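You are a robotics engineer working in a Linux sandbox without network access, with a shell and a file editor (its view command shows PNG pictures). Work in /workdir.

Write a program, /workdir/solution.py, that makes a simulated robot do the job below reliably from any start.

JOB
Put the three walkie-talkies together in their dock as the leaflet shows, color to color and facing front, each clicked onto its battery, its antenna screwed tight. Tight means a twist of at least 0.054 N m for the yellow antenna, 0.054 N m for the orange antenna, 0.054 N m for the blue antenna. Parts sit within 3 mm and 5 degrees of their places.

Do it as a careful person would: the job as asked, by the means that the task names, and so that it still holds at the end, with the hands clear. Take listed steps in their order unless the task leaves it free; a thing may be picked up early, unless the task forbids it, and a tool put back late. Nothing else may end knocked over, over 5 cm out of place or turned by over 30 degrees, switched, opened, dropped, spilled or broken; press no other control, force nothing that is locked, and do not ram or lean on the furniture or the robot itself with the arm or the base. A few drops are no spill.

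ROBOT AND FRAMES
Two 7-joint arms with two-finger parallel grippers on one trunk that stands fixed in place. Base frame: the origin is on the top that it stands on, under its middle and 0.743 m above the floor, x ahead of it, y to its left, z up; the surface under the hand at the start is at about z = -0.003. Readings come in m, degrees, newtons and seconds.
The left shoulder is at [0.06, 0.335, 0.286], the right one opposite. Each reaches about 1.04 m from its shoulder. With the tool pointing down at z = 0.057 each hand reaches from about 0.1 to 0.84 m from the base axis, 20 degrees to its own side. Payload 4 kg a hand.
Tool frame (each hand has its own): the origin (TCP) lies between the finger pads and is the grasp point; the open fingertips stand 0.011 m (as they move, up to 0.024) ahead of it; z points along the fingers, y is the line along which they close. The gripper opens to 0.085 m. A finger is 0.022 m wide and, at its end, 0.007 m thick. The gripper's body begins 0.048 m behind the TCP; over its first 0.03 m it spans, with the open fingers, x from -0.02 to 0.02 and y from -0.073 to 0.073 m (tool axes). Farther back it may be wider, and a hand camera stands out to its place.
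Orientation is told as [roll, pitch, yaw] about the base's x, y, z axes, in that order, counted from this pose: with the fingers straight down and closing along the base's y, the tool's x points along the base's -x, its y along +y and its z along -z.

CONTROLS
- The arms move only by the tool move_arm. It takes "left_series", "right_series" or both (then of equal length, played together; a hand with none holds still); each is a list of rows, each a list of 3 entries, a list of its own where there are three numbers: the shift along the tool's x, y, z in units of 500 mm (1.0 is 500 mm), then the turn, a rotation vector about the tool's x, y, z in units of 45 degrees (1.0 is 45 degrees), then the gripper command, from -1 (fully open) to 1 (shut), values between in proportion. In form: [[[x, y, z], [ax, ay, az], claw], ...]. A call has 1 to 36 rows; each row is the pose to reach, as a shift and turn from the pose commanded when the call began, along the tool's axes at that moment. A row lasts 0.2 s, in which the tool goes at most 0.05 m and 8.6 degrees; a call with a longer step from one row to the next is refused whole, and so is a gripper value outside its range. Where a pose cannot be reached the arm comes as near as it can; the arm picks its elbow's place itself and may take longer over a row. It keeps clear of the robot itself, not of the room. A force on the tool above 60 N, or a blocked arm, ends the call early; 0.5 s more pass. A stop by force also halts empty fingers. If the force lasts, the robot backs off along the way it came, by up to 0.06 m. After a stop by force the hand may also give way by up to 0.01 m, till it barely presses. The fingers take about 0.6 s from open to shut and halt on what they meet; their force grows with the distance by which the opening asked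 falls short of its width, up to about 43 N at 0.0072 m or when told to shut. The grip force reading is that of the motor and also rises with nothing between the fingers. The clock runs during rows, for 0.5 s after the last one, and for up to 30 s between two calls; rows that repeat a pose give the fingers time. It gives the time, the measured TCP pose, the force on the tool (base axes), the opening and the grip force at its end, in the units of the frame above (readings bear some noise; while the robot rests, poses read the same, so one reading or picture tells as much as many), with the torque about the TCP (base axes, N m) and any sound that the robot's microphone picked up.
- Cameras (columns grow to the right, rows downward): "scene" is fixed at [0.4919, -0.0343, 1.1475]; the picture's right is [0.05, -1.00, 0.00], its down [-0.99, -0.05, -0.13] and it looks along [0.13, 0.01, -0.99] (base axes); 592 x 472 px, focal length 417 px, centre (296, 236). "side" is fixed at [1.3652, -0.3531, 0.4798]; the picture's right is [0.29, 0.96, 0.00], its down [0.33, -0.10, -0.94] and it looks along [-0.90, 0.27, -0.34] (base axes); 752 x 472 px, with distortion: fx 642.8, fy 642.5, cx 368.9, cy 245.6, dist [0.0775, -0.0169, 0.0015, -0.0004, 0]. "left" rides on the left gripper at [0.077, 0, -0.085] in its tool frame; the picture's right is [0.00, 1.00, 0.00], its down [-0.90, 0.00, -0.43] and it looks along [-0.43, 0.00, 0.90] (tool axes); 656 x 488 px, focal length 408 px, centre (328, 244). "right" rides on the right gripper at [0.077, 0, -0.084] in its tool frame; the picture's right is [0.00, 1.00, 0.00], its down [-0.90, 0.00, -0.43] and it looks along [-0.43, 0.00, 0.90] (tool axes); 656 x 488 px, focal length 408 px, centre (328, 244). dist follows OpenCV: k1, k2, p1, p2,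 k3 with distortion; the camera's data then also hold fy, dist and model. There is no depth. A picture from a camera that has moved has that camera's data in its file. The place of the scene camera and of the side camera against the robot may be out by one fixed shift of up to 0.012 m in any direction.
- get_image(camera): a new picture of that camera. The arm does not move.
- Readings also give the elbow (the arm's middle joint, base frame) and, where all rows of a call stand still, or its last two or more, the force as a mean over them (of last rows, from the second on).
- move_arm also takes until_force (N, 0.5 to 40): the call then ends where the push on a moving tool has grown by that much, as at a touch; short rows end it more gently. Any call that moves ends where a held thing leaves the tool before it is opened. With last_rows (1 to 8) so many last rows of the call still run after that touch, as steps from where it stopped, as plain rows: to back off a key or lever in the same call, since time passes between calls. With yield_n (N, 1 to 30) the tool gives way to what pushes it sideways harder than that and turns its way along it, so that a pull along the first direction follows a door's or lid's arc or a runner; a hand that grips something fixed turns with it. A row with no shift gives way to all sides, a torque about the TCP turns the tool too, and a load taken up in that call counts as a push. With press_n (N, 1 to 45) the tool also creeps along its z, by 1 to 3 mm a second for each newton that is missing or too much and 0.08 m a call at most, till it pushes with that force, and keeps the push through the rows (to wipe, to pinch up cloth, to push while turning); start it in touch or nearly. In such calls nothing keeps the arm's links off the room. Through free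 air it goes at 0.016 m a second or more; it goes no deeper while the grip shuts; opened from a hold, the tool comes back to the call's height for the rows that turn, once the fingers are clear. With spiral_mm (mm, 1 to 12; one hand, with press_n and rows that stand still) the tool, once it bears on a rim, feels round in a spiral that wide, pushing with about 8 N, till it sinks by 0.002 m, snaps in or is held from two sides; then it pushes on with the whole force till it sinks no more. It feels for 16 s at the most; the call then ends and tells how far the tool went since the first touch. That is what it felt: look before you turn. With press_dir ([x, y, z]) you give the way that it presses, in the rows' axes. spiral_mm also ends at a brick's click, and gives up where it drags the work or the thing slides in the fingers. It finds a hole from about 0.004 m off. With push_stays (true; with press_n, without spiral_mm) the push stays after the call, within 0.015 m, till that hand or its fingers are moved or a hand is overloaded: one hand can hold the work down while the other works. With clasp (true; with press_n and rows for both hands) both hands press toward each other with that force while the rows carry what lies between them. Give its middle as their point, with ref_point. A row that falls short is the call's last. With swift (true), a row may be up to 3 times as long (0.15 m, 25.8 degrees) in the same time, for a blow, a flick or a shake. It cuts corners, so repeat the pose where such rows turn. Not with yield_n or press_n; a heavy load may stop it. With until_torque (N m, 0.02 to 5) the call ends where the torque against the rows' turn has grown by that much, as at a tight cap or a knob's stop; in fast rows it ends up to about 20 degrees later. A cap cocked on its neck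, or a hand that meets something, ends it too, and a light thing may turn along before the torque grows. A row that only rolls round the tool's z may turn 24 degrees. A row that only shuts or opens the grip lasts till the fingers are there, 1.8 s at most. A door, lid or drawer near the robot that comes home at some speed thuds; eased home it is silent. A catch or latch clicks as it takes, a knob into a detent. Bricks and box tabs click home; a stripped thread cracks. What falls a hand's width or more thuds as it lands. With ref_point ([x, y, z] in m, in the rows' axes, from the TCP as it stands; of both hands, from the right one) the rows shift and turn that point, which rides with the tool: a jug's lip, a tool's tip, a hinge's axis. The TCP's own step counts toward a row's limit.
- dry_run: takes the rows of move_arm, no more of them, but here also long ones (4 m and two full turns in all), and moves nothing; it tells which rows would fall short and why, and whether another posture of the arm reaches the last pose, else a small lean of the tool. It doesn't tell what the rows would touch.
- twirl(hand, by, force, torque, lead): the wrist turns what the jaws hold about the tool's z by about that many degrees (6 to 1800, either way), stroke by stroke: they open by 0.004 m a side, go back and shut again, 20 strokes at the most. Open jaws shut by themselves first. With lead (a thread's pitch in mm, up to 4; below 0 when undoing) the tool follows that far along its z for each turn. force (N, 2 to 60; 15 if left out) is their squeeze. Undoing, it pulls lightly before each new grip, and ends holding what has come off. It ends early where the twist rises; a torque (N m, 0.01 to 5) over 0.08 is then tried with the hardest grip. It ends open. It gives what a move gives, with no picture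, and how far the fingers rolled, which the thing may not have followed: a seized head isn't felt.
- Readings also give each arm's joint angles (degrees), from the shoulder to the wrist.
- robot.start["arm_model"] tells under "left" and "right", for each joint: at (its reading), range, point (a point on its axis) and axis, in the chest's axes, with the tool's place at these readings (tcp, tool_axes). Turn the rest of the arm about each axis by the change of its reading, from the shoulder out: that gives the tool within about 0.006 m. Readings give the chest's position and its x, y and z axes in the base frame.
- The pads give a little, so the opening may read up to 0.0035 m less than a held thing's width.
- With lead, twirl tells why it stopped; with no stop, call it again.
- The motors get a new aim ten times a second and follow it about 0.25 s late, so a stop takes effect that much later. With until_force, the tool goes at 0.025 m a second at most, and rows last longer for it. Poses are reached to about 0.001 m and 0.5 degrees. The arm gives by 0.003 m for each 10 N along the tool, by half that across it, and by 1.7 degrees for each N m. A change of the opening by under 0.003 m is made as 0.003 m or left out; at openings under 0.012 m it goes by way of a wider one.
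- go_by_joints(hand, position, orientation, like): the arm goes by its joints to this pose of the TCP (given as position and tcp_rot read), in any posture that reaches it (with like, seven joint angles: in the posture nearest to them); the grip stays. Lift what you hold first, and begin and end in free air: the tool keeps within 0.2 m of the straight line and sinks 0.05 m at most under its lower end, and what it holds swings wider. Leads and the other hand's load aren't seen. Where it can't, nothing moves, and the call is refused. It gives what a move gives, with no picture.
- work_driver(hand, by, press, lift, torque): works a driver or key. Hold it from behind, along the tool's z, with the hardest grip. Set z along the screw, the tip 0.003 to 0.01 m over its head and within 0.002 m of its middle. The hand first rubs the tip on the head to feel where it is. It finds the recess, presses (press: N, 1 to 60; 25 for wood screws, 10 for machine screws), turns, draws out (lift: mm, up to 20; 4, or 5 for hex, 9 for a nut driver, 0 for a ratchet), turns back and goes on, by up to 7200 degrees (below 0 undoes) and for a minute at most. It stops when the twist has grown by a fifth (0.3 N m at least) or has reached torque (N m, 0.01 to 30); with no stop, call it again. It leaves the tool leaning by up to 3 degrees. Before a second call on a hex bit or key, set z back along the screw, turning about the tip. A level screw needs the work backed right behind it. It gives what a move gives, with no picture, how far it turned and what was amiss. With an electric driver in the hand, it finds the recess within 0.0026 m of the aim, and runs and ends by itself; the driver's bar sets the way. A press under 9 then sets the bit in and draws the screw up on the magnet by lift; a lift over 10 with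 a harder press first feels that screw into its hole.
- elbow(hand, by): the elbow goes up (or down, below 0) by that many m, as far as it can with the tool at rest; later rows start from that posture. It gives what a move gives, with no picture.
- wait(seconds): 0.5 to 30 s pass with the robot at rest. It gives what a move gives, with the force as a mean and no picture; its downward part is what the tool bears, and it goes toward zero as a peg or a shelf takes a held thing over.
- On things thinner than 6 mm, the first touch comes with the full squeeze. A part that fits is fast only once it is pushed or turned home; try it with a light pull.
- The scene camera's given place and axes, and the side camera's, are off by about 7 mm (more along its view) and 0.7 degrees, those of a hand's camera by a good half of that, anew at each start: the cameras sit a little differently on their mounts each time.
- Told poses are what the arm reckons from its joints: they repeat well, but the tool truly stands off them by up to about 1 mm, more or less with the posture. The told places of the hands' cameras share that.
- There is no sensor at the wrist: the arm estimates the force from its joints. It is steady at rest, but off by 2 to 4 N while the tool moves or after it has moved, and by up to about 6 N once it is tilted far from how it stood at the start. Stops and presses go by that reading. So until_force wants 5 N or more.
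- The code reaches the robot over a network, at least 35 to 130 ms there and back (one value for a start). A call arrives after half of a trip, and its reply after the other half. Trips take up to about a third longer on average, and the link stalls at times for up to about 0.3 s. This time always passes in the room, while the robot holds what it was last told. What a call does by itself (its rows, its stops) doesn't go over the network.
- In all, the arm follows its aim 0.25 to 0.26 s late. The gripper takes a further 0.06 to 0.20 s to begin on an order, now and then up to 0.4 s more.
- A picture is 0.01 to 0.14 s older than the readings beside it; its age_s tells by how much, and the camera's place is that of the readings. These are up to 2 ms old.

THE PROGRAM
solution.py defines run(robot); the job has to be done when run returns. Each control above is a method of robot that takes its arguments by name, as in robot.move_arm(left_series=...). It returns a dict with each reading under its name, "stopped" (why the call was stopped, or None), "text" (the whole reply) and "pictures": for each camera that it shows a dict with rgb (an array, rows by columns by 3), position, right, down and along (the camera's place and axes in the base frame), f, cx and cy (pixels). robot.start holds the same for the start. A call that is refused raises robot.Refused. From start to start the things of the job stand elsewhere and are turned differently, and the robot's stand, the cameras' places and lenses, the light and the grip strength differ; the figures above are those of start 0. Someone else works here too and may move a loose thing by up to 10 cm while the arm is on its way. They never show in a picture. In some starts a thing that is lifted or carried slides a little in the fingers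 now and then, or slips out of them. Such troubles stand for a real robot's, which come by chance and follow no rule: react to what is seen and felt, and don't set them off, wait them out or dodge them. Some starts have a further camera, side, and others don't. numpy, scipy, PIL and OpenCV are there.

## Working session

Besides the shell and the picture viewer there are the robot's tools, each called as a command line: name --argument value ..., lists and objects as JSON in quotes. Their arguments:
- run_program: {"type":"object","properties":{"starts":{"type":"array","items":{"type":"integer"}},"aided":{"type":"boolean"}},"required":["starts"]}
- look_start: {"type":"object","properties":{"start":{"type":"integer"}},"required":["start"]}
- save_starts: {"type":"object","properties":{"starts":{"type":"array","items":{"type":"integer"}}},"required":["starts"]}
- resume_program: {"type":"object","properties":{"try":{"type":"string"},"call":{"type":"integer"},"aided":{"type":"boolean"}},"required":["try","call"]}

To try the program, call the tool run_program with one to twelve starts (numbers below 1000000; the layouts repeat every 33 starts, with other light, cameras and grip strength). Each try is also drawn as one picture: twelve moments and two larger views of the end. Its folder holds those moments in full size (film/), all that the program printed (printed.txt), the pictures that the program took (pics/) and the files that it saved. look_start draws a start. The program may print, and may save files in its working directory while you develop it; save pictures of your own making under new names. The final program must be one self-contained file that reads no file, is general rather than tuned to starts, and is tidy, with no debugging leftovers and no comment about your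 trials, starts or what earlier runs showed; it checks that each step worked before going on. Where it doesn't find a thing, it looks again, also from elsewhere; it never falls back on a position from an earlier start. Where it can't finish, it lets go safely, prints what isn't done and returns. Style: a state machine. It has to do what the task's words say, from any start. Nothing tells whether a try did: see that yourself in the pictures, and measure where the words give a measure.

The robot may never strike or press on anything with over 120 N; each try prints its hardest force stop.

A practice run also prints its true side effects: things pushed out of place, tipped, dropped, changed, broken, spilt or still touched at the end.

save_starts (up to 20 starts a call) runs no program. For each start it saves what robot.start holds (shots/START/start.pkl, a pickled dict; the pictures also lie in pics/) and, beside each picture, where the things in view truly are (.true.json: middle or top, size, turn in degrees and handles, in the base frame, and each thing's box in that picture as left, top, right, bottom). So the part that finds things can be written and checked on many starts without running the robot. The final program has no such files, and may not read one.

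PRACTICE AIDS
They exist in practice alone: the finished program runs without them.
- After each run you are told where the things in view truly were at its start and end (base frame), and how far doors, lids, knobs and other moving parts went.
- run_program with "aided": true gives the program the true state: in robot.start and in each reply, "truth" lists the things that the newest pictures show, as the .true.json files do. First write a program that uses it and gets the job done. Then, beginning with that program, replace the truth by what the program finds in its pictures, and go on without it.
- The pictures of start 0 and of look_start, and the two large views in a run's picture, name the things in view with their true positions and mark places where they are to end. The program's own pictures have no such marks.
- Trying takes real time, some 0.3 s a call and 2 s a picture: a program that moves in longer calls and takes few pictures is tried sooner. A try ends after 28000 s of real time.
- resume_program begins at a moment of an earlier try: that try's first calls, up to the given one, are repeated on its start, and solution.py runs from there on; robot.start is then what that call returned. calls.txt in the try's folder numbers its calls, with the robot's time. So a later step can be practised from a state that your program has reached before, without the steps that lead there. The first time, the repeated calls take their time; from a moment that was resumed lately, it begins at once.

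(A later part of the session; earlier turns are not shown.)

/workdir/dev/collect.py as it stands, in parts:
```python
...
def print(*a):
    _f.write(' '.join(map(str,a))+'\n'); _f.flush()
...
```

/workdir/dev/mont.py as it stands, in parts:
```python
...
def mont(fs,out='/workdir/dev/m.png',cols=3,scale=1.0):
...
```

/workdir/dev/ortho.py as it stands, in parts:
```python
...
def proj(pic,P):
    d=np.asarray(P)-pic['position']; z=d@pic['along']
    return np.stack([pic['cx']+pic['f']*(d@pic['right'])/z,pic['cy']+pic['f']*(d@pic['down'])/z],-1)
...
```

run_program --starts '[2,5,6,8,9,12,13,24,25,31,32,33]' --aided true

```text
start 2: the program ran to its end; ended at 75 s after 74 calls; force stops 0; side effects: none; picture: runs/013_start2/film.png
truly, at the start (base frame, m): yellow battery middle [0.567, -0.058, 0.034], turned 91.0 degrees; orange battery middle [0.482, -0.059, 0.034], turned 91.0 degrees; blue battery middle [0.665, -0.072, 0.034], turned -150.0 degrees; yellow walkie-talkie middle [0.475, 0.546, 0.017], turned 91.0 degrees; yellow antenna middle [0.654, -0.137, 0.039], turned 91.0 degrees; orange walkie-talkie middle [0.552, 0.56, 0.047], turned 76.0 degrees; orange antenna middle [0.569, -0.138, 0.039], turned 91.0 degrees; blue walkie-talkie middle [0.619, 0.48, 0.047], turned 76.0 degrees; blue antenna middle [0.484, -0.139, 0.039], turned 91.0 degrees; walkie-talkie dock middle [0.492, 0.195, 0.018], turned 89.0 degrees; walkie-talkie leaflet middle [0.23, -0.046, 0.13], turned 84.0 degrees; battery tray middle [0.568, -0.093, 0.005], turned 91.0 degrees
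truly, at the end (base frame, m): yellow battery middle [0.567, -0.058, 0.034], turned 91.0 degrees; orange battery middle [0.482, -0.059, 0.034], turned 91.0 degrees; blue battery middle [0.665, -0.072, 0.034], turned -150.0 degrees; yellow walkie-talkie middle [0.475, 0.546, 0.017], turned 91.0 degrees; yellow antenna middle [0.654, -0.137, 0.039], turned 91.0 degrees; orange walkie-talkie middle [0.552, 0.56, 0.047], turned 76.0 degrees; orange antenna middle [0.569, -0.138, 0.039], turned 91.0 degrees; blue walkie-talkie middle [0.619, 0.48, 0.047], turned 76.0 degrees; blue antenna middle [0.484, -0.139, 0.039], turned 91.0 degrees; walkie-talkie tray middle [0.544, 0.53, 0.003], turned 76.0 degrees; walkie-talkie dock middle [0.492, 0.195, 0.018], turned 89.0 degrees

start 5: the program ran to its end; ended at 75 s after 83 calls; force stops 0; side effects: none; picture: runs/013_start5/film.png
truly, at the start (base frame, m): yellow battery middle [0.645, -0.157, 0.035], turned -51.0 degrees; orange battery middle [0.56, -0.211, 0.035], turned 134.0 degrees; blue battery middle [0.682, -0.093, 0.035], turned 134.0 degrees; yellow walkie-talkie middle [0.194, 0.104, 0.048], turned 140.0 degrees; yellow antenna middle [0.738, -0.15, 0.039], turned 134.0 degrees; orange walkie-talkie middle [0.202, 0.207, 0.048], turned 140.0 degrees; orange antenna middle [0.677, -0.21, 0.039], turned 134.0 degrees; blue walkie-talkie middle [0.302, 0.235, 0.048], turned 140.0 degrees; blue antenna middle [0.616, -0.269, 0.039], turned 134.0 degrees; walkie-talkie leaflet middle [0.393, -0.458, 0.13], turned 131.0 degrees; walkie-talkie dock middle [0.407, -0.066, 0.019], turned 141.0 degrees; walkie-talkie tray middle [0.225, 0.188, 0.004], turned 140.0 degrees
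truly, at the end (base frame, m): yellow battery middle [0.645, -0.157, 0.035], turned -51.0 degrees; orange battery middle [0.56, -0.211, 0.035], turned 134.0 degrees; blue battery middle [0.682, -0.093, 0.035], turned 134.0 degrees; yellow walkie-talkie middle [0.194, 0.104, 0.048], turned 140.0 degrees; yellow antenna middle [0.738, -0.15, 0.039], turned 134.0 degrees; orange walkie-talkie middle [0.202, 0.207, 0.048], turned 140.0 degrees; orange antenna middle [0.677, -0.21, 0.039], turned 134.0 degrees; blue walkie-talkie middle [0.302, 0.235, 0.048], turned 140.0 degrees; blue antenna middle [0.616, -0.269, 0.039], turned 134.0 degrees; walkie-talkie tray middle [0.225, 0.188, 0.004], turned 140.0 degrees; walkie-talkie dock middle [0.407, -0.066, 0.019], turned 141.0 degrees; walkie-talkie leaflet middle [0.393, -0.458, 0.13], turned 131.0 degrees

start 6: the program ran to its end; ended at 69 s after 56 calls; force stops 0; side effects: none; picture: runs/013_start6/film.png
truly, at the start (base frame, m): yellow battery middle [0.372, 0.258, 0.029], turned -154.0 degrees; orange battery middle [0.357, 0.188, 0.029], turned 173.0 degrees; blue battery middle [0.365, 0.372, 0.029], turned -56.0 degrees; yellow walkie-talkie middle [-0.145, 0.13, 0.042], turned -175.0 degrees; yellow antenna middle [0.456, 0.348, 0.034], turned 173.0 degrees; orange walkie-talkie middle [-0.212, 0.21, 0.042], turned -175.0 degrees; orange antenna middle [0.446, 0.263, 0.034], turned 173.0 degrees; blue walkie-talkie middle [-0.148, 0.293, 0.012], turned -129.0 degrees; blue antenna middle [0.436, 0.179, 0.034], turned 173.0 degrees; walkie-talkie leaflet middle [0.326, -0.127, 0.125], turned -179.0 degrees; battery tray middle [0.402, 0.268, 0.0], turned 173.0 degrees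; walkie-talkie dock middle [0.076, 0.18, 0.013], turned -177.0 degrees
truly, at the end (base frame, m): yellow battery middle [0.372, 0.258, 0.029], turned -154.0 degrees; orange battery middle [0.357, 0.188, 0.029], turned 173.0 degrees; blue battery middle [0.365, 0.372, 0.029], turned -56.0 degrees; yellow walkie-talkie middle [-0.145, 0.13, 0.042], turned -175.0 degrees; yellow antenna middle [0.456, 0.348, 0.034], turned 173.0 degrees; orange walkie-talkie middle [-0.212, 0.21, 0.042], turned -175.0 degrees; orange antenna middle [0.446, 0.263, 0.034], turned 173.0 degrees; blue walkie-talkie middle [-0.148, 0.293, 0.012], turned -129.0 degrees; blue antenna middle [0.436, 0.179, 0.034], turned 173.0 degrees; walkie-talkie dock middle [0.076, 0.18, 0.013], turned -177.0 degrees; battery tray middle [0.402, 0.268, 0.0], turned 173.0 degrees; walkie-talkie tray middle [-0.182, 0.212, -0.002], turned -175.0 degrees; walkie-talkie leaflet middle [0.326, -0.127, 0.125], turned -179.0 degrees

start 8: the program ran to its end; ended at 82 s after 71 calls; force stops 0; side effects: none; picture: runs/013_start8/film.png
truly, at the start (base frame, m): yellow battery middle [0.522, -0.052, 0.034], turned 145.0 degrees; orange battery middle [0.452, -0.057, 0.034], turned 85.0 degrees; blue battery middle [0.621, -0.074, 0.034], turned 85.0 degrees; yellow walkie-talkie middle [0.474, 0.431, 0.047], turned 82.0 degrees; yellow antenna middle [0.614, -0.153, 0.038], turned 85.0 degrees; orange walkie-talkie middle [0.566, 0.478, 0.047], turned 82.0 degrees; orange antenna middle [0.529, -0.145, 0.038], turned 85.0 degrees; blue walkie-talkie middle [0.642, 0.407, 0.047], turned 82.0 degrees; blue antenna middle [0.444, -0.137, 0.038], turned 85.0 degrees; walkie-talkie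 dock middle [0.475, 0.153, 0.018], turned 86.0 degrees; battery tray middle [0.533, -0.1, 0.005], turned 85.0 degrees; walkie-talkie leaflet middle [0.215, -0.027, 0.129], turned 69.0 degrees; walkie-talkie tray middle [0.562, 0.449, 0.003], turned 82.0 degrees
truly, at the end (base frame, m): yellow battery middle [0.522, -0.052, 0.034], turned 145.0 degrees; orange battery middle [0.452, -0.057, 0.034], turned 85.0 degrees; blue battery middle [0.621, -0.074, 0.034], turned 85.0 degrees; yellow walkie-talkie middle [0.474, 0.431, 0.047], turned 82.0 degrees; yellow antenna middle [0.614, -0.153, 0.038], turned 85.0 degrees; orange walkie-talkie middle [0.566, 0.478, 0.047], turned 82.0 degrees; orange antenna middle [0.529, -0.145, 0.038], turned 85.0 degrees; blue walkie-talkie middle [0.642, 0.407, 0.047], turned 82.0 degrees; blue antenna middle [0.444, -0.137, 0.038], turned 85.0 degrees; walkie-talkie tray middle [0.562, 0.449, 0.003], turned 82.0 degrees; walkie-talkie dock middle [0.475, 0.153, 0.018], turned 86.0 degrees

start 9: the program ran to its end; ended at 75 s after 86 calls; force stops 0; side effects: none; picture: runs/013_start9/film.png
truly, at the start (base frame, m): yellow battery middle [0.548, -0.165, 0.031], turned -20.0 degrees; orange battery middle [0.484, -0.242, 0.031], turned 135.0 degrees; blue battery middle [0.604, -0.122, 0.031], turned 135.0 degrees; yellow walkie-talkie middle [0.151, 0.103, 0.044], turned 136.0 degrees; yellow antenna middle [0.661, -0.178, 0.035], turned 135.0 degrees; orange walkie-talkie middle [0.189, 0.189, 0.014], turned -61.0 degrees; orange antenna middle [0.601, -0.238, 0.035], turned 135.0 degrees; blue walkie-talkie middle [0.275, 0.21, 0.014], turned -55.0 degrees; blue antenna middle [0.541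, -0.298, 0.035], turned 135.0 degrees; walkie-talkie dock middle [0.328, -0.054, 0.015], turned 134.0 degrees; walkie-talkie leaflet middle [0.394, -0.465, 0.126], turned 131.0 degrees; walkie-talkie tray middle [0.188, 0.185, 0.0], turned 136.0 degrees; battery tray middle [0.569, -0.207, 0.002], turned 135.0 degrees
truly, at the end (base frame, m): yellow battery middle [0.548, -0.165, 0.031], turned -20.0 degrees; orange battery middle [0.484, -0.242, 0.031], turned 135.0 degrees; blue battery middle [0.604, -0.122, 0.031], turned 135.0 degrees; yellow walkie-talkie middle [0.151, 0.103, 0.044], turned 136.0 degrees; yellow antenna middle [0.661, -0.178, 0.035], turned 135.0 degrees; orange walkie-talkie middle [0.189, 0.189, 0.014], turned -61.0 degrees; orange antenna middle [0.601, -0.238, 0.035], turned 135.0 degrees; blue walkie-talkie middle [0.275, 0.21, 0.014], turned -55.0 degrees; blue antenna middle [0.541, -0.298, 0.035], turned 135.0 degrees; walkie-talkie tray middle [0.188, 0.185, 0.0], turned 136.0 degrees; walkie-talkie dock middle [0.328, -0.054, 0.015], turned 134.0 degrees; walkie-talkie leaflet middle [0.394, -0.465, 0.126], turned 131.0 degrees

start 12: the program ran to its end; ended at 82 s after 106 calls; force stops 0; side effects: none; picture: runs/013_start12/film.png
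truly, at the start (base frame, m): yellow battery middle [0.525, -0.117, 0.027], turned 80.0 degrees; orange battery middle [0.445, -0.09, 0.027], turned 41.0 degrees; blue battery middle [0.609, -0.132, 0.027], turned 80.0 degrees; yellow walkie-talkie middle [0.451, 0.408, 0.04], turned 93.0 degrees; yellow antenna middle [0.596, -0.211, 0.032], turned 80.0 degrees; orange walkie-talkie middle [0.524, 0.452, 0.01], turned -162.0 degrees; orange antenna middle [0.512, -0.196, 0.032], turned 80.0 degrees; blue walkie-talkie middle [0.621, 0.418, 0.04], turned 93.0 degrees; blue antenna middle [0.428, -0.182, 0.032], turned 80.0 degrees; walkie-talkie dock middle [0.469, 0.167, 0.011], turned 88.0 degrees; battery tray middle [0.52, -0.152, -0.002], turned 80.0 degrees; walkie-talkie leaflet middle [0.251, -0.097, 0.123], turned 86.0 degrees
truly, at the end (base frame, m): yellow battery middle [0.525, -0.117, 0.027], turned 80.0 degrees; orange battery middle [0.445, -0.09, 0.027], turned 41.0 degrees; blue battery middle [0.609, -0.132, 0.027], turned 80.0 degrees; yellow walkie-talkie middle [0.451, 0.408, 0.04], turned 93.0 degrees; yellow antenna middle [0.596, -0.211, 0.032], turned 80.0 degrees; orange walkie-talkie middle [0.524, 0.452, 0.01], turned -162.0 degrees; orange antenna middle [0.512, -0.196, 0.032], turned 80.0 degrees; blue walkie-talkie middle [0.621, 0.418, 0.04], turned 93.0 degrees; blue antenna middle [0.428, -0.182, 0.032], turned 80.0 degrees; walkie-talkie tray middle [0.534, 0.443, -0.004], turned 93.0 degrees; walkie-talkie dock middle [0.469, 0.167, 0.011], turned 88.0 degrees

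start 13: the program ran to its end; ended at 81 s after 87 calls; force stops 0; side effects: none; picture: runs/013_start13/film.png
truly, at the start (base frame, m): yellow battery middle [0.662, -0.203, 0.037], turned 136.0 degrees; orange battery middle [0.599, -0.282, 0.037], turned 130.0 degrees; blue battery middle [0.721, -0.141, 0.037], turned 136.0 degrees; yellow walkie-talkie middle [0.16, 0.104, 0.05], turned 142.0 degrees; yellow antenna middle [0.779, -0.196, 0.042], turned 136.0 degrees; orange walkie-talkie middle [0.166, 0.208, 0.05], turned 142.0 degrees; orange antenna middle [0.72, -0.258, 0.042], turned 136.0 degrees; blue walkie-talkie middle [0.265, 0.237, 0.05], turned 142.0 degrees; blue antenna middle [0.662, -0.319, 0.042], turned 136.0 degrees; walkie-talkie leaflet middle [0.473, -0.474, 0.133], turned 153.0 degrees; walkie-talkie dock middle [0.397, -0.053, 0.021], turned 140.0 degrees
truly, at the end (base frame, m): yellow battery middle [0.662, -0.203, 0.037], turned 136.0 degrees; orange battery middle [0.599, -0.282, 0.037], turned 130.0 degrees; blue battery middle [0.721, -0.141, 0.037], turned 136.0 degrees; yellow walkie-talkie middle [0.16, 0.104, 0.05], turned 142.0 degrees; yellow antenna middle [0.779, -0.196, 0.042], turned 136.0 degrees; orange walkie-talkie middle [0.166, 0.208, 0.05], turned 142.0 degrees; orange antenna middle [0.72, -0.258, 0.042], turned 136.0 degrees; blue walkie-talkie middle [0.265, 0.237, 0.05], turned 142.0 degrees; blue antenna middle [0.662, -0.319, 0.042], turned 136.0 degrees; walkie-talkie tray middle [0.189, 0.189, 0.006], turned 142.0 degrees; walkie-talkie dock middle [0.397, -0.053, 0.021], turned 140.0 degrees; walkie-talkie leaflet middle [0.473, -0.474, 0.133], turned 153.0 degrees

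start 24: the program ran to its end; ended at 83 s after 74 calls; force stops 0; side effects: none; picture: runs/013_start24/film.png
truly, at the start (base frame, m): yellow battery middle [0.495, -0.08, 0.034], turned 93.0 degrees; orange battery middle [0.41, -0.084, 0.034], turned 93.0 degrees; blue battery middle [0.58, -0.076, 0.034], turned 93.0 degrees; yellow walkie-talkie middle [0.398, 0.517, 0.017], turned 145.0 degrees; yellow antenna middle [0.583, -0.156, 0.039], turned 93.0 degrees; orange walkie-talkie middle [0.505, 0.514, 0.047], turned 62.0 degrees; orange antenna middle [0.499, -0.16, 0.039], turned 93.0 degrees; blue walkie-talkie middle [0.562, 0.423, 0.017], turned -32.0 degrees; blue antenna middle [0.414, -0.164, 0.039], turned 93.0 degrees; walkie-talkie dock middle [0.452, 0.157, 0.018], turned 89.0 degrees; battery tray middle [0.496, -0.115, 0.005], turned 93.0 degrees; walkie-talkie leaflet middle [0.21, -0.019, 0.13], turned 89.0 degrees
truly, at the end (base frame, m): yellow battery middle [0.495, -0.08, 0.034], turned 93.0 degrees; orange battery middle [0.41, -0.084, 0.034], turned 93.0 degrees; blue battery middle [0.58, -0.076, 0.034], turned 93.0 degrees; yellow walkie-talkie middle [0.398, 0.517, 0.017], turned 145.0 degrees; yellow antenna middle [0.583, -0.156, 0.039], turned 93.0 degrees; orange walkie-talkie middle [0.505, 0.514, 0.047], turned 62.0 degrees; orange antenna middle [0.499, -0.16, 0.039], turned 93.0 degrees; blue walkie-talkie middle [0.562, 0.423, 0.017], turned -32.0 degrees; blue antenna middle [0.414, -0.164, 0.039], turned 93.0 degrees; walkie-talkie tray middle [0.49, 0.488, 0.003], turned 62.0 degrees; walkie-talkie dock middle [0.452, 0.157, 0.018], turned 89.0 degrees

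start 25: the program ran to its end; ended at 72 s after 85 calls; force stops 0; side effects: none; picture: runs/013_start25/film.png
truly, at the start (base frame, m): yellow battery middle [0.7, -0.191, 0.028], turned -4.0 degrees; orange battery middle [0.631, -0.253, 0.028], turned 148.0 degrees; blue battery middle [0.72, -0.108, 0.028], turned 148.0 degrees; yellow walkie-talkie middle [0.199, 0.112, 0.011], turned -42.0 degrees; yellow antenna middle [0.788, -0.15, 0.033], turned 148.0 degrees; orange walkie-talkie middle [0.223, 0.226, 0.011], turned 121.0 degrees; orange antenna middle [0.743, -0.222, 0.033], turned 148.0 degrees; blue walkie-talkie middle [0.332, 0.237, 0.041], turned 140.0 degrees; blue antenna middle [0.699, -0.295, 0.033], turned 148.0 degrees; walkie-talkie leaflet middle [0.482, -0.42, 0.124], turned 127.0 degrees; walkie-talkie dock middle [0.452, -0.024, 0.012], turned 135.0 degrees; battery tray middle [0.705, -0.199, -0.001], turned 148.0 degrees
truly, at the end (base frame, m): yellow battery middle [0.7, -0.191, 0.028], turned -4.0 degrees; orange battery middle [0.631, -0.253, 0.028], turned 148.0 degrees; blue battery middle [0.72, -0.108, 0.028], turned 148.0 degrees; yellow walkie-talkie middle [0.199, 0.112, 0.011], turned -42.0 degrees; yellow antenna middle [0.788, -0.15, 0.033], turned 148.0 degrees; orange walkie-talkie middle [0.223, 0.226, 0.011], turned 121.0 degrees; orange antenna middle [0.743, -0.222, 0.033], turned 148.0 degrees; blue walkie-talkie middle [0.332, 0.237, 0.041], turned 140.0 degrees; blue antenna middle [0.699, -0.295, 0.033], turned 148.0 degrees; battery tray middle [0.705, -0.199, -0.001], turned 148.0 degrees; walkie-talkie tray middle [0.254, 0.192, -0.003], turned 140.0 degrees; walkie-talkie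 leaflet middle [0.482, -0.42, 0.124], turned 127.0 degrees; walkie-talkie dock middle [0.452, -0.024, 0.012], turned 135.0 degrees

start 31: the program ran to its end; ended at 76 s after 86 calls; force stops 0; side effects: none; picture: runs/013_start31/film.png
truly, at the start (base frame, m): yellow battery middle [0.626, -0.247, 0.029], turned 125.0 degrees; orange battery middle [0.557, -0.296, 0.029], turned 125.0 degrees; blue battery middle [0.695, -0.197, 0.029], turned 125.0 degrees; yellow walkie-talkie middle [0.223, 0.096, 0.042], turned 132.0 degrees; yellow antenna middle [0.741, -0.263, 0.034], turned 125.0 degrees; orange walkie-talkie middle [0.251, 0.18, 0.012], turned 22.0 degrees; orange antenna middle [0.672, -0.312, 0.034], turned 125.0 degrees; blue walkie-talkie middle [0.331, 0.225, 0.012], turned 98.0 degrees; blue antenna middle [0.603, -0.361, 0.034], turned 125.0 degrees; walkie-talkie leaflet middle [0.356, -0.492, 0.125], turned 137.0 degrees; walkie-talkie dock middle [0.396, -0.067, 0.013], turned 131.0 degrees; battery tray middle [0.646, -0.275, 0.0], turned 125.0 degrees
truly, at the end (base frame, m): yellow battery middle [0.626, -0.247, 0.029], turned 125.0 degrees; orange battery middle [0.557, -0.296, 0.029], turned 125.0 degrees; blue battery middle [0.695, -0.197, 0.029], turned 125.0 degrees; yellow walkie-talkie middle [0.223, 0.096, 0.042], turned 132.0 degrees; yellow antenna middle [0.741, -0.263, 0.034], turned 125.0 degrees; orange walkie-talkie middle [0.251, 0.18, 0.012], turned 22.0 degrees; orange antenna middle [0.672, -0.312, 0.034], turned 125.0 degrees; blue walkie-talkie middle [0.331, 0.225, 0.012], turned 98.0 degrees; blue antenna middle [0.603, -0.361, 0.034], turned 125.0 degrees; walkie-talkie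 tray middle [0.267, 0.175, -0.002], turned 132.0 degrees; walkie-talkie dock middle [0.396, -0.067, 0.013], turned 131.0 degrees; walkie-talkie leaflet middle [0.356, -0.492, 0.125], turned 137.0 degrees

start 32: the program ran to its end; ended at 79 s after 71 calls; force stops 0; side effects: none; picture: runs/013_start32/film.png
truly, at the start (base frame, m): yellow battery middle [0.275, -0.185, 0.03], turned 15.0 degrees; orange battery middle [0.224, -0.1, 0.03], turned -112.0 degrees; blue battery middle [0.274, -0.253, 0.03], turned 128.0 degrees; yellow walkie-talkie middle [0.84, 0.023, 0.013], turned -84.0 degrees; yellow antenna middle [0.219, -0.287, 0.034], turned 15.0 degrees; orange walkie-talkie middle [0.883, -0.082, 0.013], turned 84.0 degrees; orange antenna middle [0.197, -0.205, 0.034], turned 15.0 degrees; blue walkie-talkie middle [0.835, -0.16, 0.043], turned -1.0 degrees; blue antenna middle [0.175, -0.123, 0.034], turned 15.0 degrees; walkie-talkie leaflet middle [0.309, 0.141, 0.126], turned 19.0 degrees; walkie-talkie dock middle [0.529, -0.11, 0.014], turned 6.0 degrees; battery tray middle [0.241, -0.194, 0.001], turned 15.0 degrees
truly, at the end (base frame, m): yellow battery middle [0.275, -0.185, 0.03], turned 15.0 degrees; orange battery middle [0.224, -0.1, 0.03], turned -112.0 degrees; blue battery middle [0.274, -0.253, 0.03], turned 128.0 degrees; yellow walkie-talkie middle [0.84, 0.023, 0.013], turned -84.0 degrees; yellow antenna middle [0.219, -0.287, 0.034], turned 15.0 degrees; orange walkie-talkie middle [0.883, -0.082, 0.013], turned 84.0 degrees; orange antenna middle [0.197, -0.205, 0.034], turned 15.0 degrees; blue walkie-talkie middle [0.835, -0.16, 0.043], turned -1.0 degrees; blue antenna middle [0.175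, -0.123, 0.034], turned 15.0 degrees; walkie-talkie tray middle [0.867, -0.076, -0.001], turned -1.0 degrees; walkie-talkie dock middle [0.529, -0.11, 0.014], turned 6.0 degrees

start 33: the program ran to its end; ended at 87 s after 74 calls; force stops 0; side effects: none; picture: runs/013_start33/film.png
truly, at the start (base frame, m): yellow battery middle [0.6, -0.092, 0.034], turned 133.0 degrees; orange battery middle [0.537, -0.149, 0.034], turned 133.0 degrees; blue battery middle [0.673, -0.061, 0.034], turned -50.0 degrees; yellow walkie-talkie middle [0.199, 0.109, 0.017], turned -125.0 degrees; yellow antenna middle [0.716, -0.093, 0.038], turned 133.0 degrees; orange walkie-talkie middle [0.201, 0.208, 0.017], turned 60.0 degrees; orange antenna middle [0.654, -0.15, 0.038], turned 133.0 degrees; blue walkie-talkie middle [0.287, 0.266, 0.047], turned 146.0 degrees; blue antenna middle [0.591, -0.208, 0.038], turned 133.0 degrees; walkie-talkie leaflet middle [0.471, -0.409, 0.13], turned 128.0 degrees; walkie-talkie dock middle [0.402, 0.023, 0.018], turned 136.0 degrees; walkie-talkie tray middle [0.214, 0.213, 0.003], turned 146.0 degrees; battery tray middle [0.623, -0.117, 0.005], turned 133.0 degrees
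truly, at the end (base frame, m): yellow battery middle [0.6, -0.092, 0.034], turned 133.0 degrees; orange battery middle [0.537, -0.149, 0.034], turned 133.0 degrees; blue battery middle [0.673, -0.061, 0.034], turned -50.0 degrees; yellow walkie-talkie middle [0.199, 0.109, 0.017], turned -125.0 degrees; yellow antenna middle [0.716, -0.093, 0.038], turned 133.0 degrees; orange walkie-talkie middle [0.201, 0.208, 0.017], turned 60.0 degrees; orange antenna middle [0.654, -0.15, 0.038], turned 133.0 degrees; blue walkie-talkie middle [0.287, 0.266, 0.047], turned 146.0 degrees; blue antenna middle [0.591, -0.208, 0.038], turned 133.0 degrees; walkie-talkie tray middle [0.214, 0.213, 0.003], turned 146.0 degrees; walkie-talkie dock middle [0.402, 0.023, 0.018], turned 136.0 degrees
```

```bash
cd /workdir; for d in runs/013_*; do echo $d $(grep -c dry $d/dbg.txt) $(grep -c 'no route' $d/dbg.txt) $(tail -1 $d/dbg.txt); done; cat runs/013_*/dbg.txt | grep dry | sort | uniq -c | cut -c1-260
```

```text
runs/013_start12 20 3 real 76.44676113128662
runs/013_start13 8 1 real 67.59614849090576
runs/013_start2 0 0 real 59.083112478256226
runs/013_start24 0 0 real 62.57659554481506
runs/013_start25 8 2 real 65.11588597297668
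runs/013_start31 8 1 real 65.74656105041504
runs/013_start32 0 1 real 62.49137091636658
runs/013_start33 0 0 real 67.01491332054138
runs/013_start5 6 1 real 62.80857062339783
runs/013_start6 0 5 real 53.61998414993286
runs/013_start8 0 1 real 62.68523454666138
runs/013_start9 8 1 real 64.88535046577454
     24 dry every row is in reach
      8 dry right hand would fall short: row 1 (row 1: joint 6, 7 at its end (1 is at the shoulder); short by 0.004 m and 0.0 degrees; another posture of the arm reaches the last pose)
      8 dry right hand would fall short: row 1 (row 1: joint 6, 7 at its end (1 is at the shoulder); short by 0.021 m and 1.0 degrees; another posture of the arm reaches the last pose)
      4 dry right hand would fall short: row 1 (row 1: joint 6, 7 at its end (1 is at the shoulder); short by 0.038 m and 0.0 degrees; another posture of the arm reaches the last pose)
      6 dry right hand would fall short: row 1 (row 1: joint 6, 7 at its end (1 is at the shoulder); short by 0.053 m and 4.0 degrees; another posture of the arm reaches the last pose)
      8 dry right hand would fall short: row 1 (row 1: joint 6, 7 at its end (1 is at the shoulder); short by 0.078 m and 6.0 degrees; another posture of the arm reaches the last pose)
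```

```bash
cd /workdir
cat > dev/data.py <<'E'
import pickle,glob,cv2,numpy as np
def load(d):
    L=pickle.load(open(d+'/log.pkl','rb'))
    for l in L: l['pic']['rgb']=cv2.imdecode(l['pic']['rgb'],1)
    return L
RUNS=sorted(glob.glob('/workdir/runs/01[23]_start*'),key=lambda s:int(s.split('start')[-1]))
E
python3 - <<'E'
import sys; sys.path.insert(0,'dev')
from data import *; from ortho import proj; from mont import mont
ims=[]
for d in RUNS:
    L=load(d)
    for cam in('right','left'):
        V=[l for l in L if l['cam']==cam and l['tag']=='cal']; N=[l for l in L if l['cam']==cam and l['tag']=='tray']
        if not V or not N: continue
        l=V[0]; t=l['T']['walkie-talkie dock']; a=np.radians(t['yaw']); R=np.array([[np.cos(a),-np.sin(a),0],[np.sin(a),np.cos(a),0],[0,0,1]])
        def at(l,P):
            uv=proj(l['pic'],P).astype(int); uv=np.clip(uv,0,[655,487]); c=np.median(l['pic']['rgb'][uv[:,1],uv[:,0]],0); h=cv2.cvtColor(np.float32([[c/255]]),cv2.COLOR_RGB2HSV)[0,0]; return '%3d/%2d/%2d'%(h[0],h[1]*100,h[2]*99)
        f=lambda pts: at(l,np.array(pts)@R.T+t['centre'])
        o=[f([[x+dx,-.033+dy,.021] for dx in(-.0275,.0275) for dy in (-.007,0,.007)]) for x in(-.088,0,.088)]
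        n=N[0]; k='battery' if cam=='right' else 'walkie-talkie'
        g=[at(n,np.array(n['T'][c+' '+k]['centre'])+np.random.uniform(-.012,.012,(80,3))) for c in('yellow','orange','blue')]
        print(d[-7:],cam[0],'lab',*o,'dock',f([[x,.03,.021] for x in(-.1,0,.1)]),'table',f([[x,y,-.021] for x in(-.08,0,.08) for y in(-.085,.085)]),'parts',*g)
        ims.append(n['pic']['rgb'])
mont(ims[:24],cols=6,scale=0.5)
E
```

```text
_start2 r lab  54/75/72  23/69/92 221/61/86 dock 143/ 5/37 table  47/56/70 parts  49/81/68  29/50/49 219/48/78
_start2 l lab  47/81/75  21/79/73 220/65/63 dock 269/ 5/26 table  39/55/51 parts  44/77/88  17/76/73 220/63/59
_start5 r lab  45/75/65  14/54/60 216/40/48 dock 120/ 1/29 table  41/45/63 parts  41/73/56  20/70/51 228/49/47
_start5 l lab  53/70/73  26/76/79 218/55/66 dock 131/ 6/30 table  56/35/59 parts  66/69/57  26/83/71 216/65/60
_start6 r lab  40/78/72   6/32/38  13/14/35 dock  14/15/29 table  33/64/53 parts  41/63/35  22/60/28 227/48/42
_start8 r lab  62/15/29  23/40/53 216/42/51 dock  90/ 4/31 table  33/55/77 parts  46/22/22  44/18/20 222/45/42
_start8 l lab  15/20/36  14/38/48 231/16/41 dock  11/13/29 table  28/53/89 parts  41/84/85  19/77/83 220/58/55
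_start9 r lab  37/60/65  14/57/84 213/56/64 dock  17/11/33 table  30/46/69 parts  16/40/24  17/41/24 213/48/33
_start9 l lab  40/48/72  13/53/73 213/39/68 dock  27/11/38 table  33/38/83 parts  55/67/72  20/75/98 214/54/70
start11 r lab  50/77/85  24/77/87 225/56/77 dock 251/ 5/33 table  19/45/87 parts  38/26/31  25/36/33 222/65/58
start11 l lab  50/63/98  22/61/92 222/53/80 dock   0/ 2/38 table  19/40/98 parts  48/67/87  21/76/98 218/63/92
start12 r lab  50/86/78  20/75/78 223/56/70 dock 224/18/31 table  29/47/54 parts  45/81/50  29/43/29 219/77/55
start12 l lab  51/76/89  22/73/88 220/66/86 dock 218/15/35 table  29/39/66 parts  48/81/79  23/78/95 219/69/84
start13 r lab  47/69/99  16/67/98 221/47/66 dock 337/ 8/36 table  30/39/78 parts  26/47/31  11/58/46 226/37/38
start13 l lab  50/76/90  21/72/88 214/53/72 dock  96/ 5/32 table  47/38/67 parts  64/65/65  21/79/87 211/64/72
start16 r lab  45/71/98  18/66/92 215/60/79 dock  34/ 7/34 table  35/47/86 parts  37/65/46  26/60/40 226/46/45
start16 l lab  48/51/65  22/47/59 224/19/49 dock  70/ 6/34 table  40/45/76 parts  44/80/81  23/80/88 215/63/67
start24 r lab  50/57/66  21/48/63 212/47/70 dock  59/ 7/38 table  40/48/98 parts  42/84/73  17/62/51 211/68/60
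start24 l lab  45/68/98  17/65/94 225/29/55 dock  18/13/37 table  34/48/94 parts  41/71/96  18/78/82 216/58/63
start25 r lab  59/54/77  21/34/54 213/38/47 dock 197/23/35 table  39/ 9/70 parts  56/33/30  37/43/31 193/21/24
start25 l lab  39/49/79  16/59/97  22/13/50 dock  25/12/41 table  23/39/91 parts  40/66/96  17/71/91 215/45/60
start31 r lab  47/57/89  18/53/87 218/56/75 dock 259/ 3/34 table  29/32/63 parts  21/24/23  14/41/27 218/53/36
start31 l lab  54/61/87  23/61/82 212/44/66 dock 163/11/36 table  47/29/60 parts  63/59/54  23/75/77 211/66/66
start32 r lab  44/56/63  12/42/59 234/27/50 dock 275/ 5/36 table  19/36/66 parts  39/69/67  14/69/49 224/50/58
start32 l lab  50/55/54  19/43/51 216/36/49 dock 179/ 4/34 table  28/35/58 parts  51/69/81  24/70/81 219/67/60
start33 r lab  50/75/88  19/63/83 225/37/51 dock 221/13/36 table  49/28/55 parts  33/49/24  13/12/14 218/68/39
start33 l lab  42/77/96  16/74/93 217/60/75 dock 348/ 5/34 table  37/48/61 parts  39/84/96  14/80/95 214/70/62
```

View /workdir/dev/m.png

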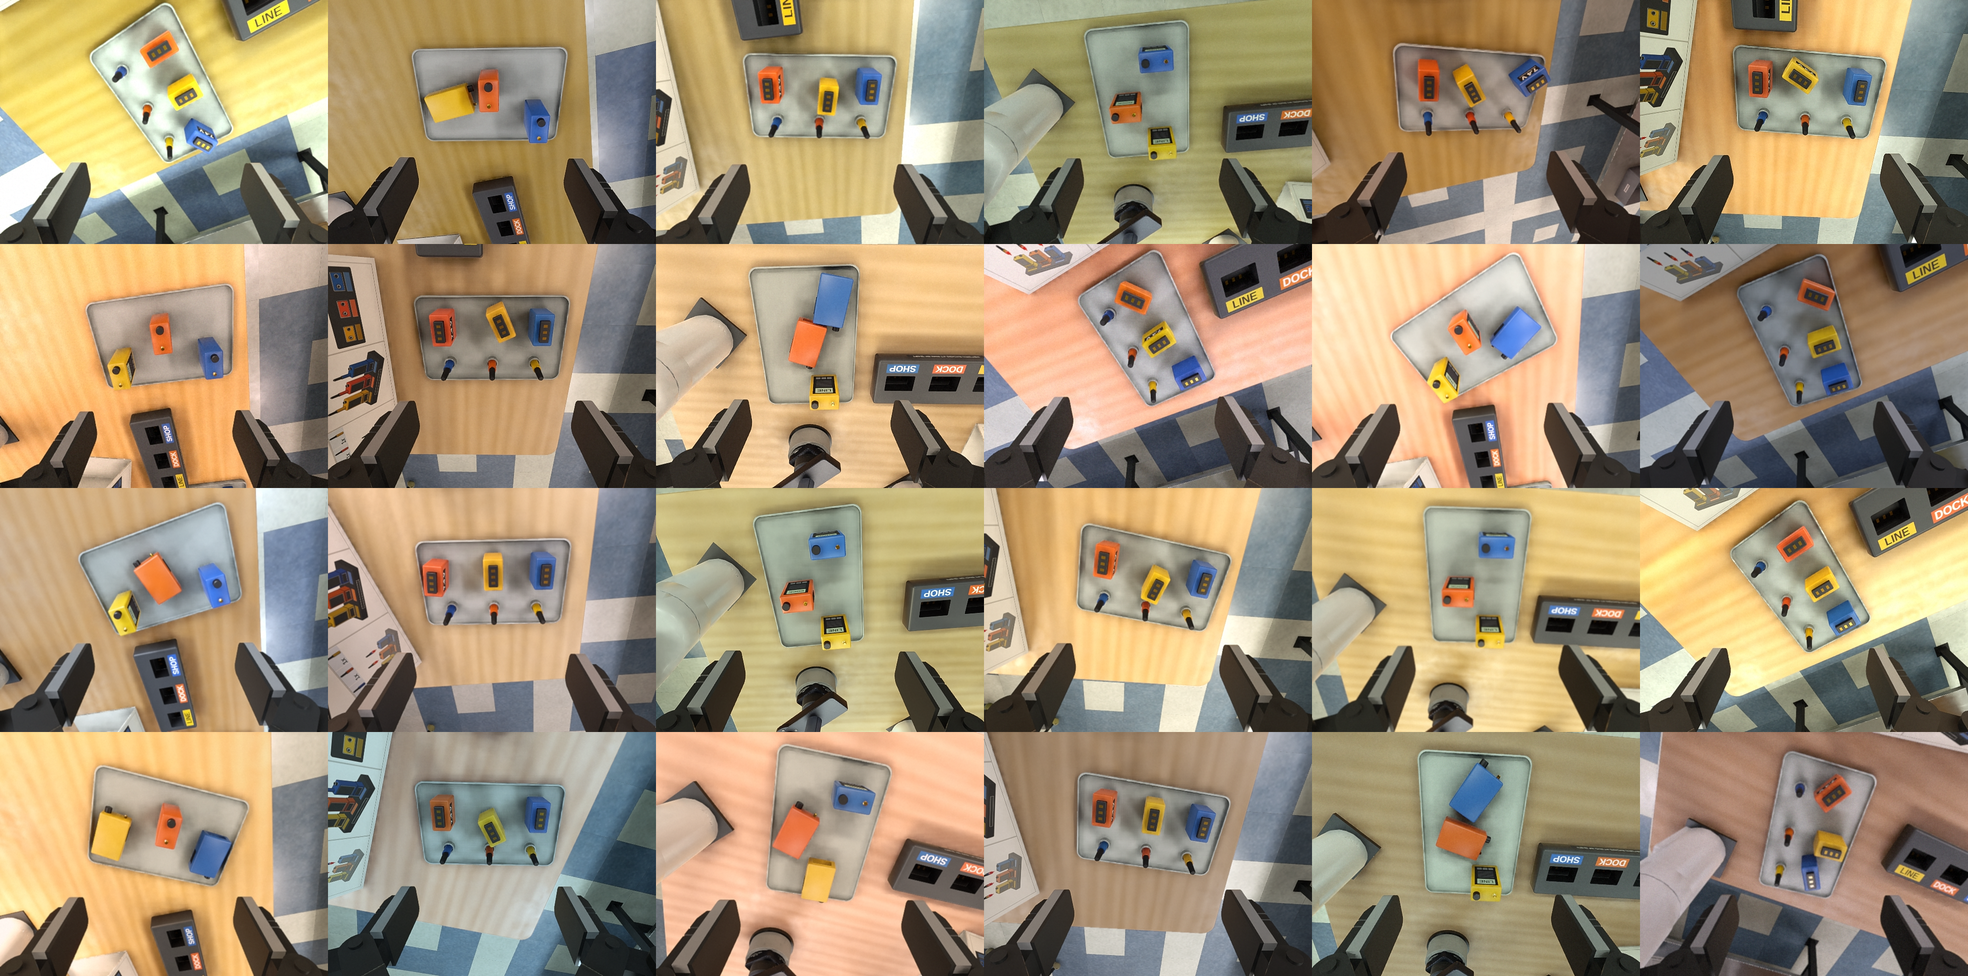

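```bash
cd /workdir; python3 - <<'E'
import sys; sys.path.insert(0,'dev')
from data import *; from ortho import proj
rows=[]
for d in RUNS:
    L=load(d)
    for l in L:
        if l['tag'] not in('cal',) : continue
        t=l['T']['walkie-talkie dock']; a=np.radians(t['yaw']); R=np.array([[np.cos(a),-np.sin(a),0],[np.sin(a),np.cos(a),0],[0,0,1]])
        uv=np.clip(proj(l['pic'],np.array([[x,y,.021] for x in np.linspace(-.1,.1,15) for y in(.028,.034)])@R.T+t['centre']).astype(int),0,[655,487])
        im=l['pic']['rgb'].astype(float); g=np.median(im[uv[:,1],uv[:,0]],0)
        f=np.vstack([im[450:485,5:100].reshape(-1,3),im[450:485,-100:-5].reshape(-1,3)]).mean(0)
        m=np.zeros(im.shape[:2],np.uint8); P=np.array([[150,340],[170,345],[120,470],[60,470],[80,420]]); cv2.fillPoly(m,[P,P*[-1,1]+[656,0]],1); q=im[m>0]; v=q.sum(1); b=q[v>np.percentile(v,85)].mean(0)
        c=lambda x:np.log(x[[0,2]]/x[1])
        rows.append(np.r_[c(g),c(g)-c(f),c(g)-c(b),c(g)-c(q.mean(0)),g[1],f[1],b[1]])
r=np.array(rows); np.set_printoptions(precision=3,suppress=True,linewidth=150); print(r.mean(0));print(r.std(0));print(r.min(0));print(r.max(0))
E
```

```text
[  0.006  -0.005  -0.122   0.163  -0.063   0.085  -0.126   0.153  82.686  41.115 114.121]
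[ 0.075  0.066  0.042  0.052  0.027  0.03   0.034  0.037 12.401 10.207 27.115]
[-0.208 -0.121 -0.278  0.062 -0.127  0.027 -0.218  0.091 57.5   21.692 50.042]
[  0.148   0.15   -0.024   0.348   0.018   0.19   -0.059   0.247 128.5    67.32  181.326]
```

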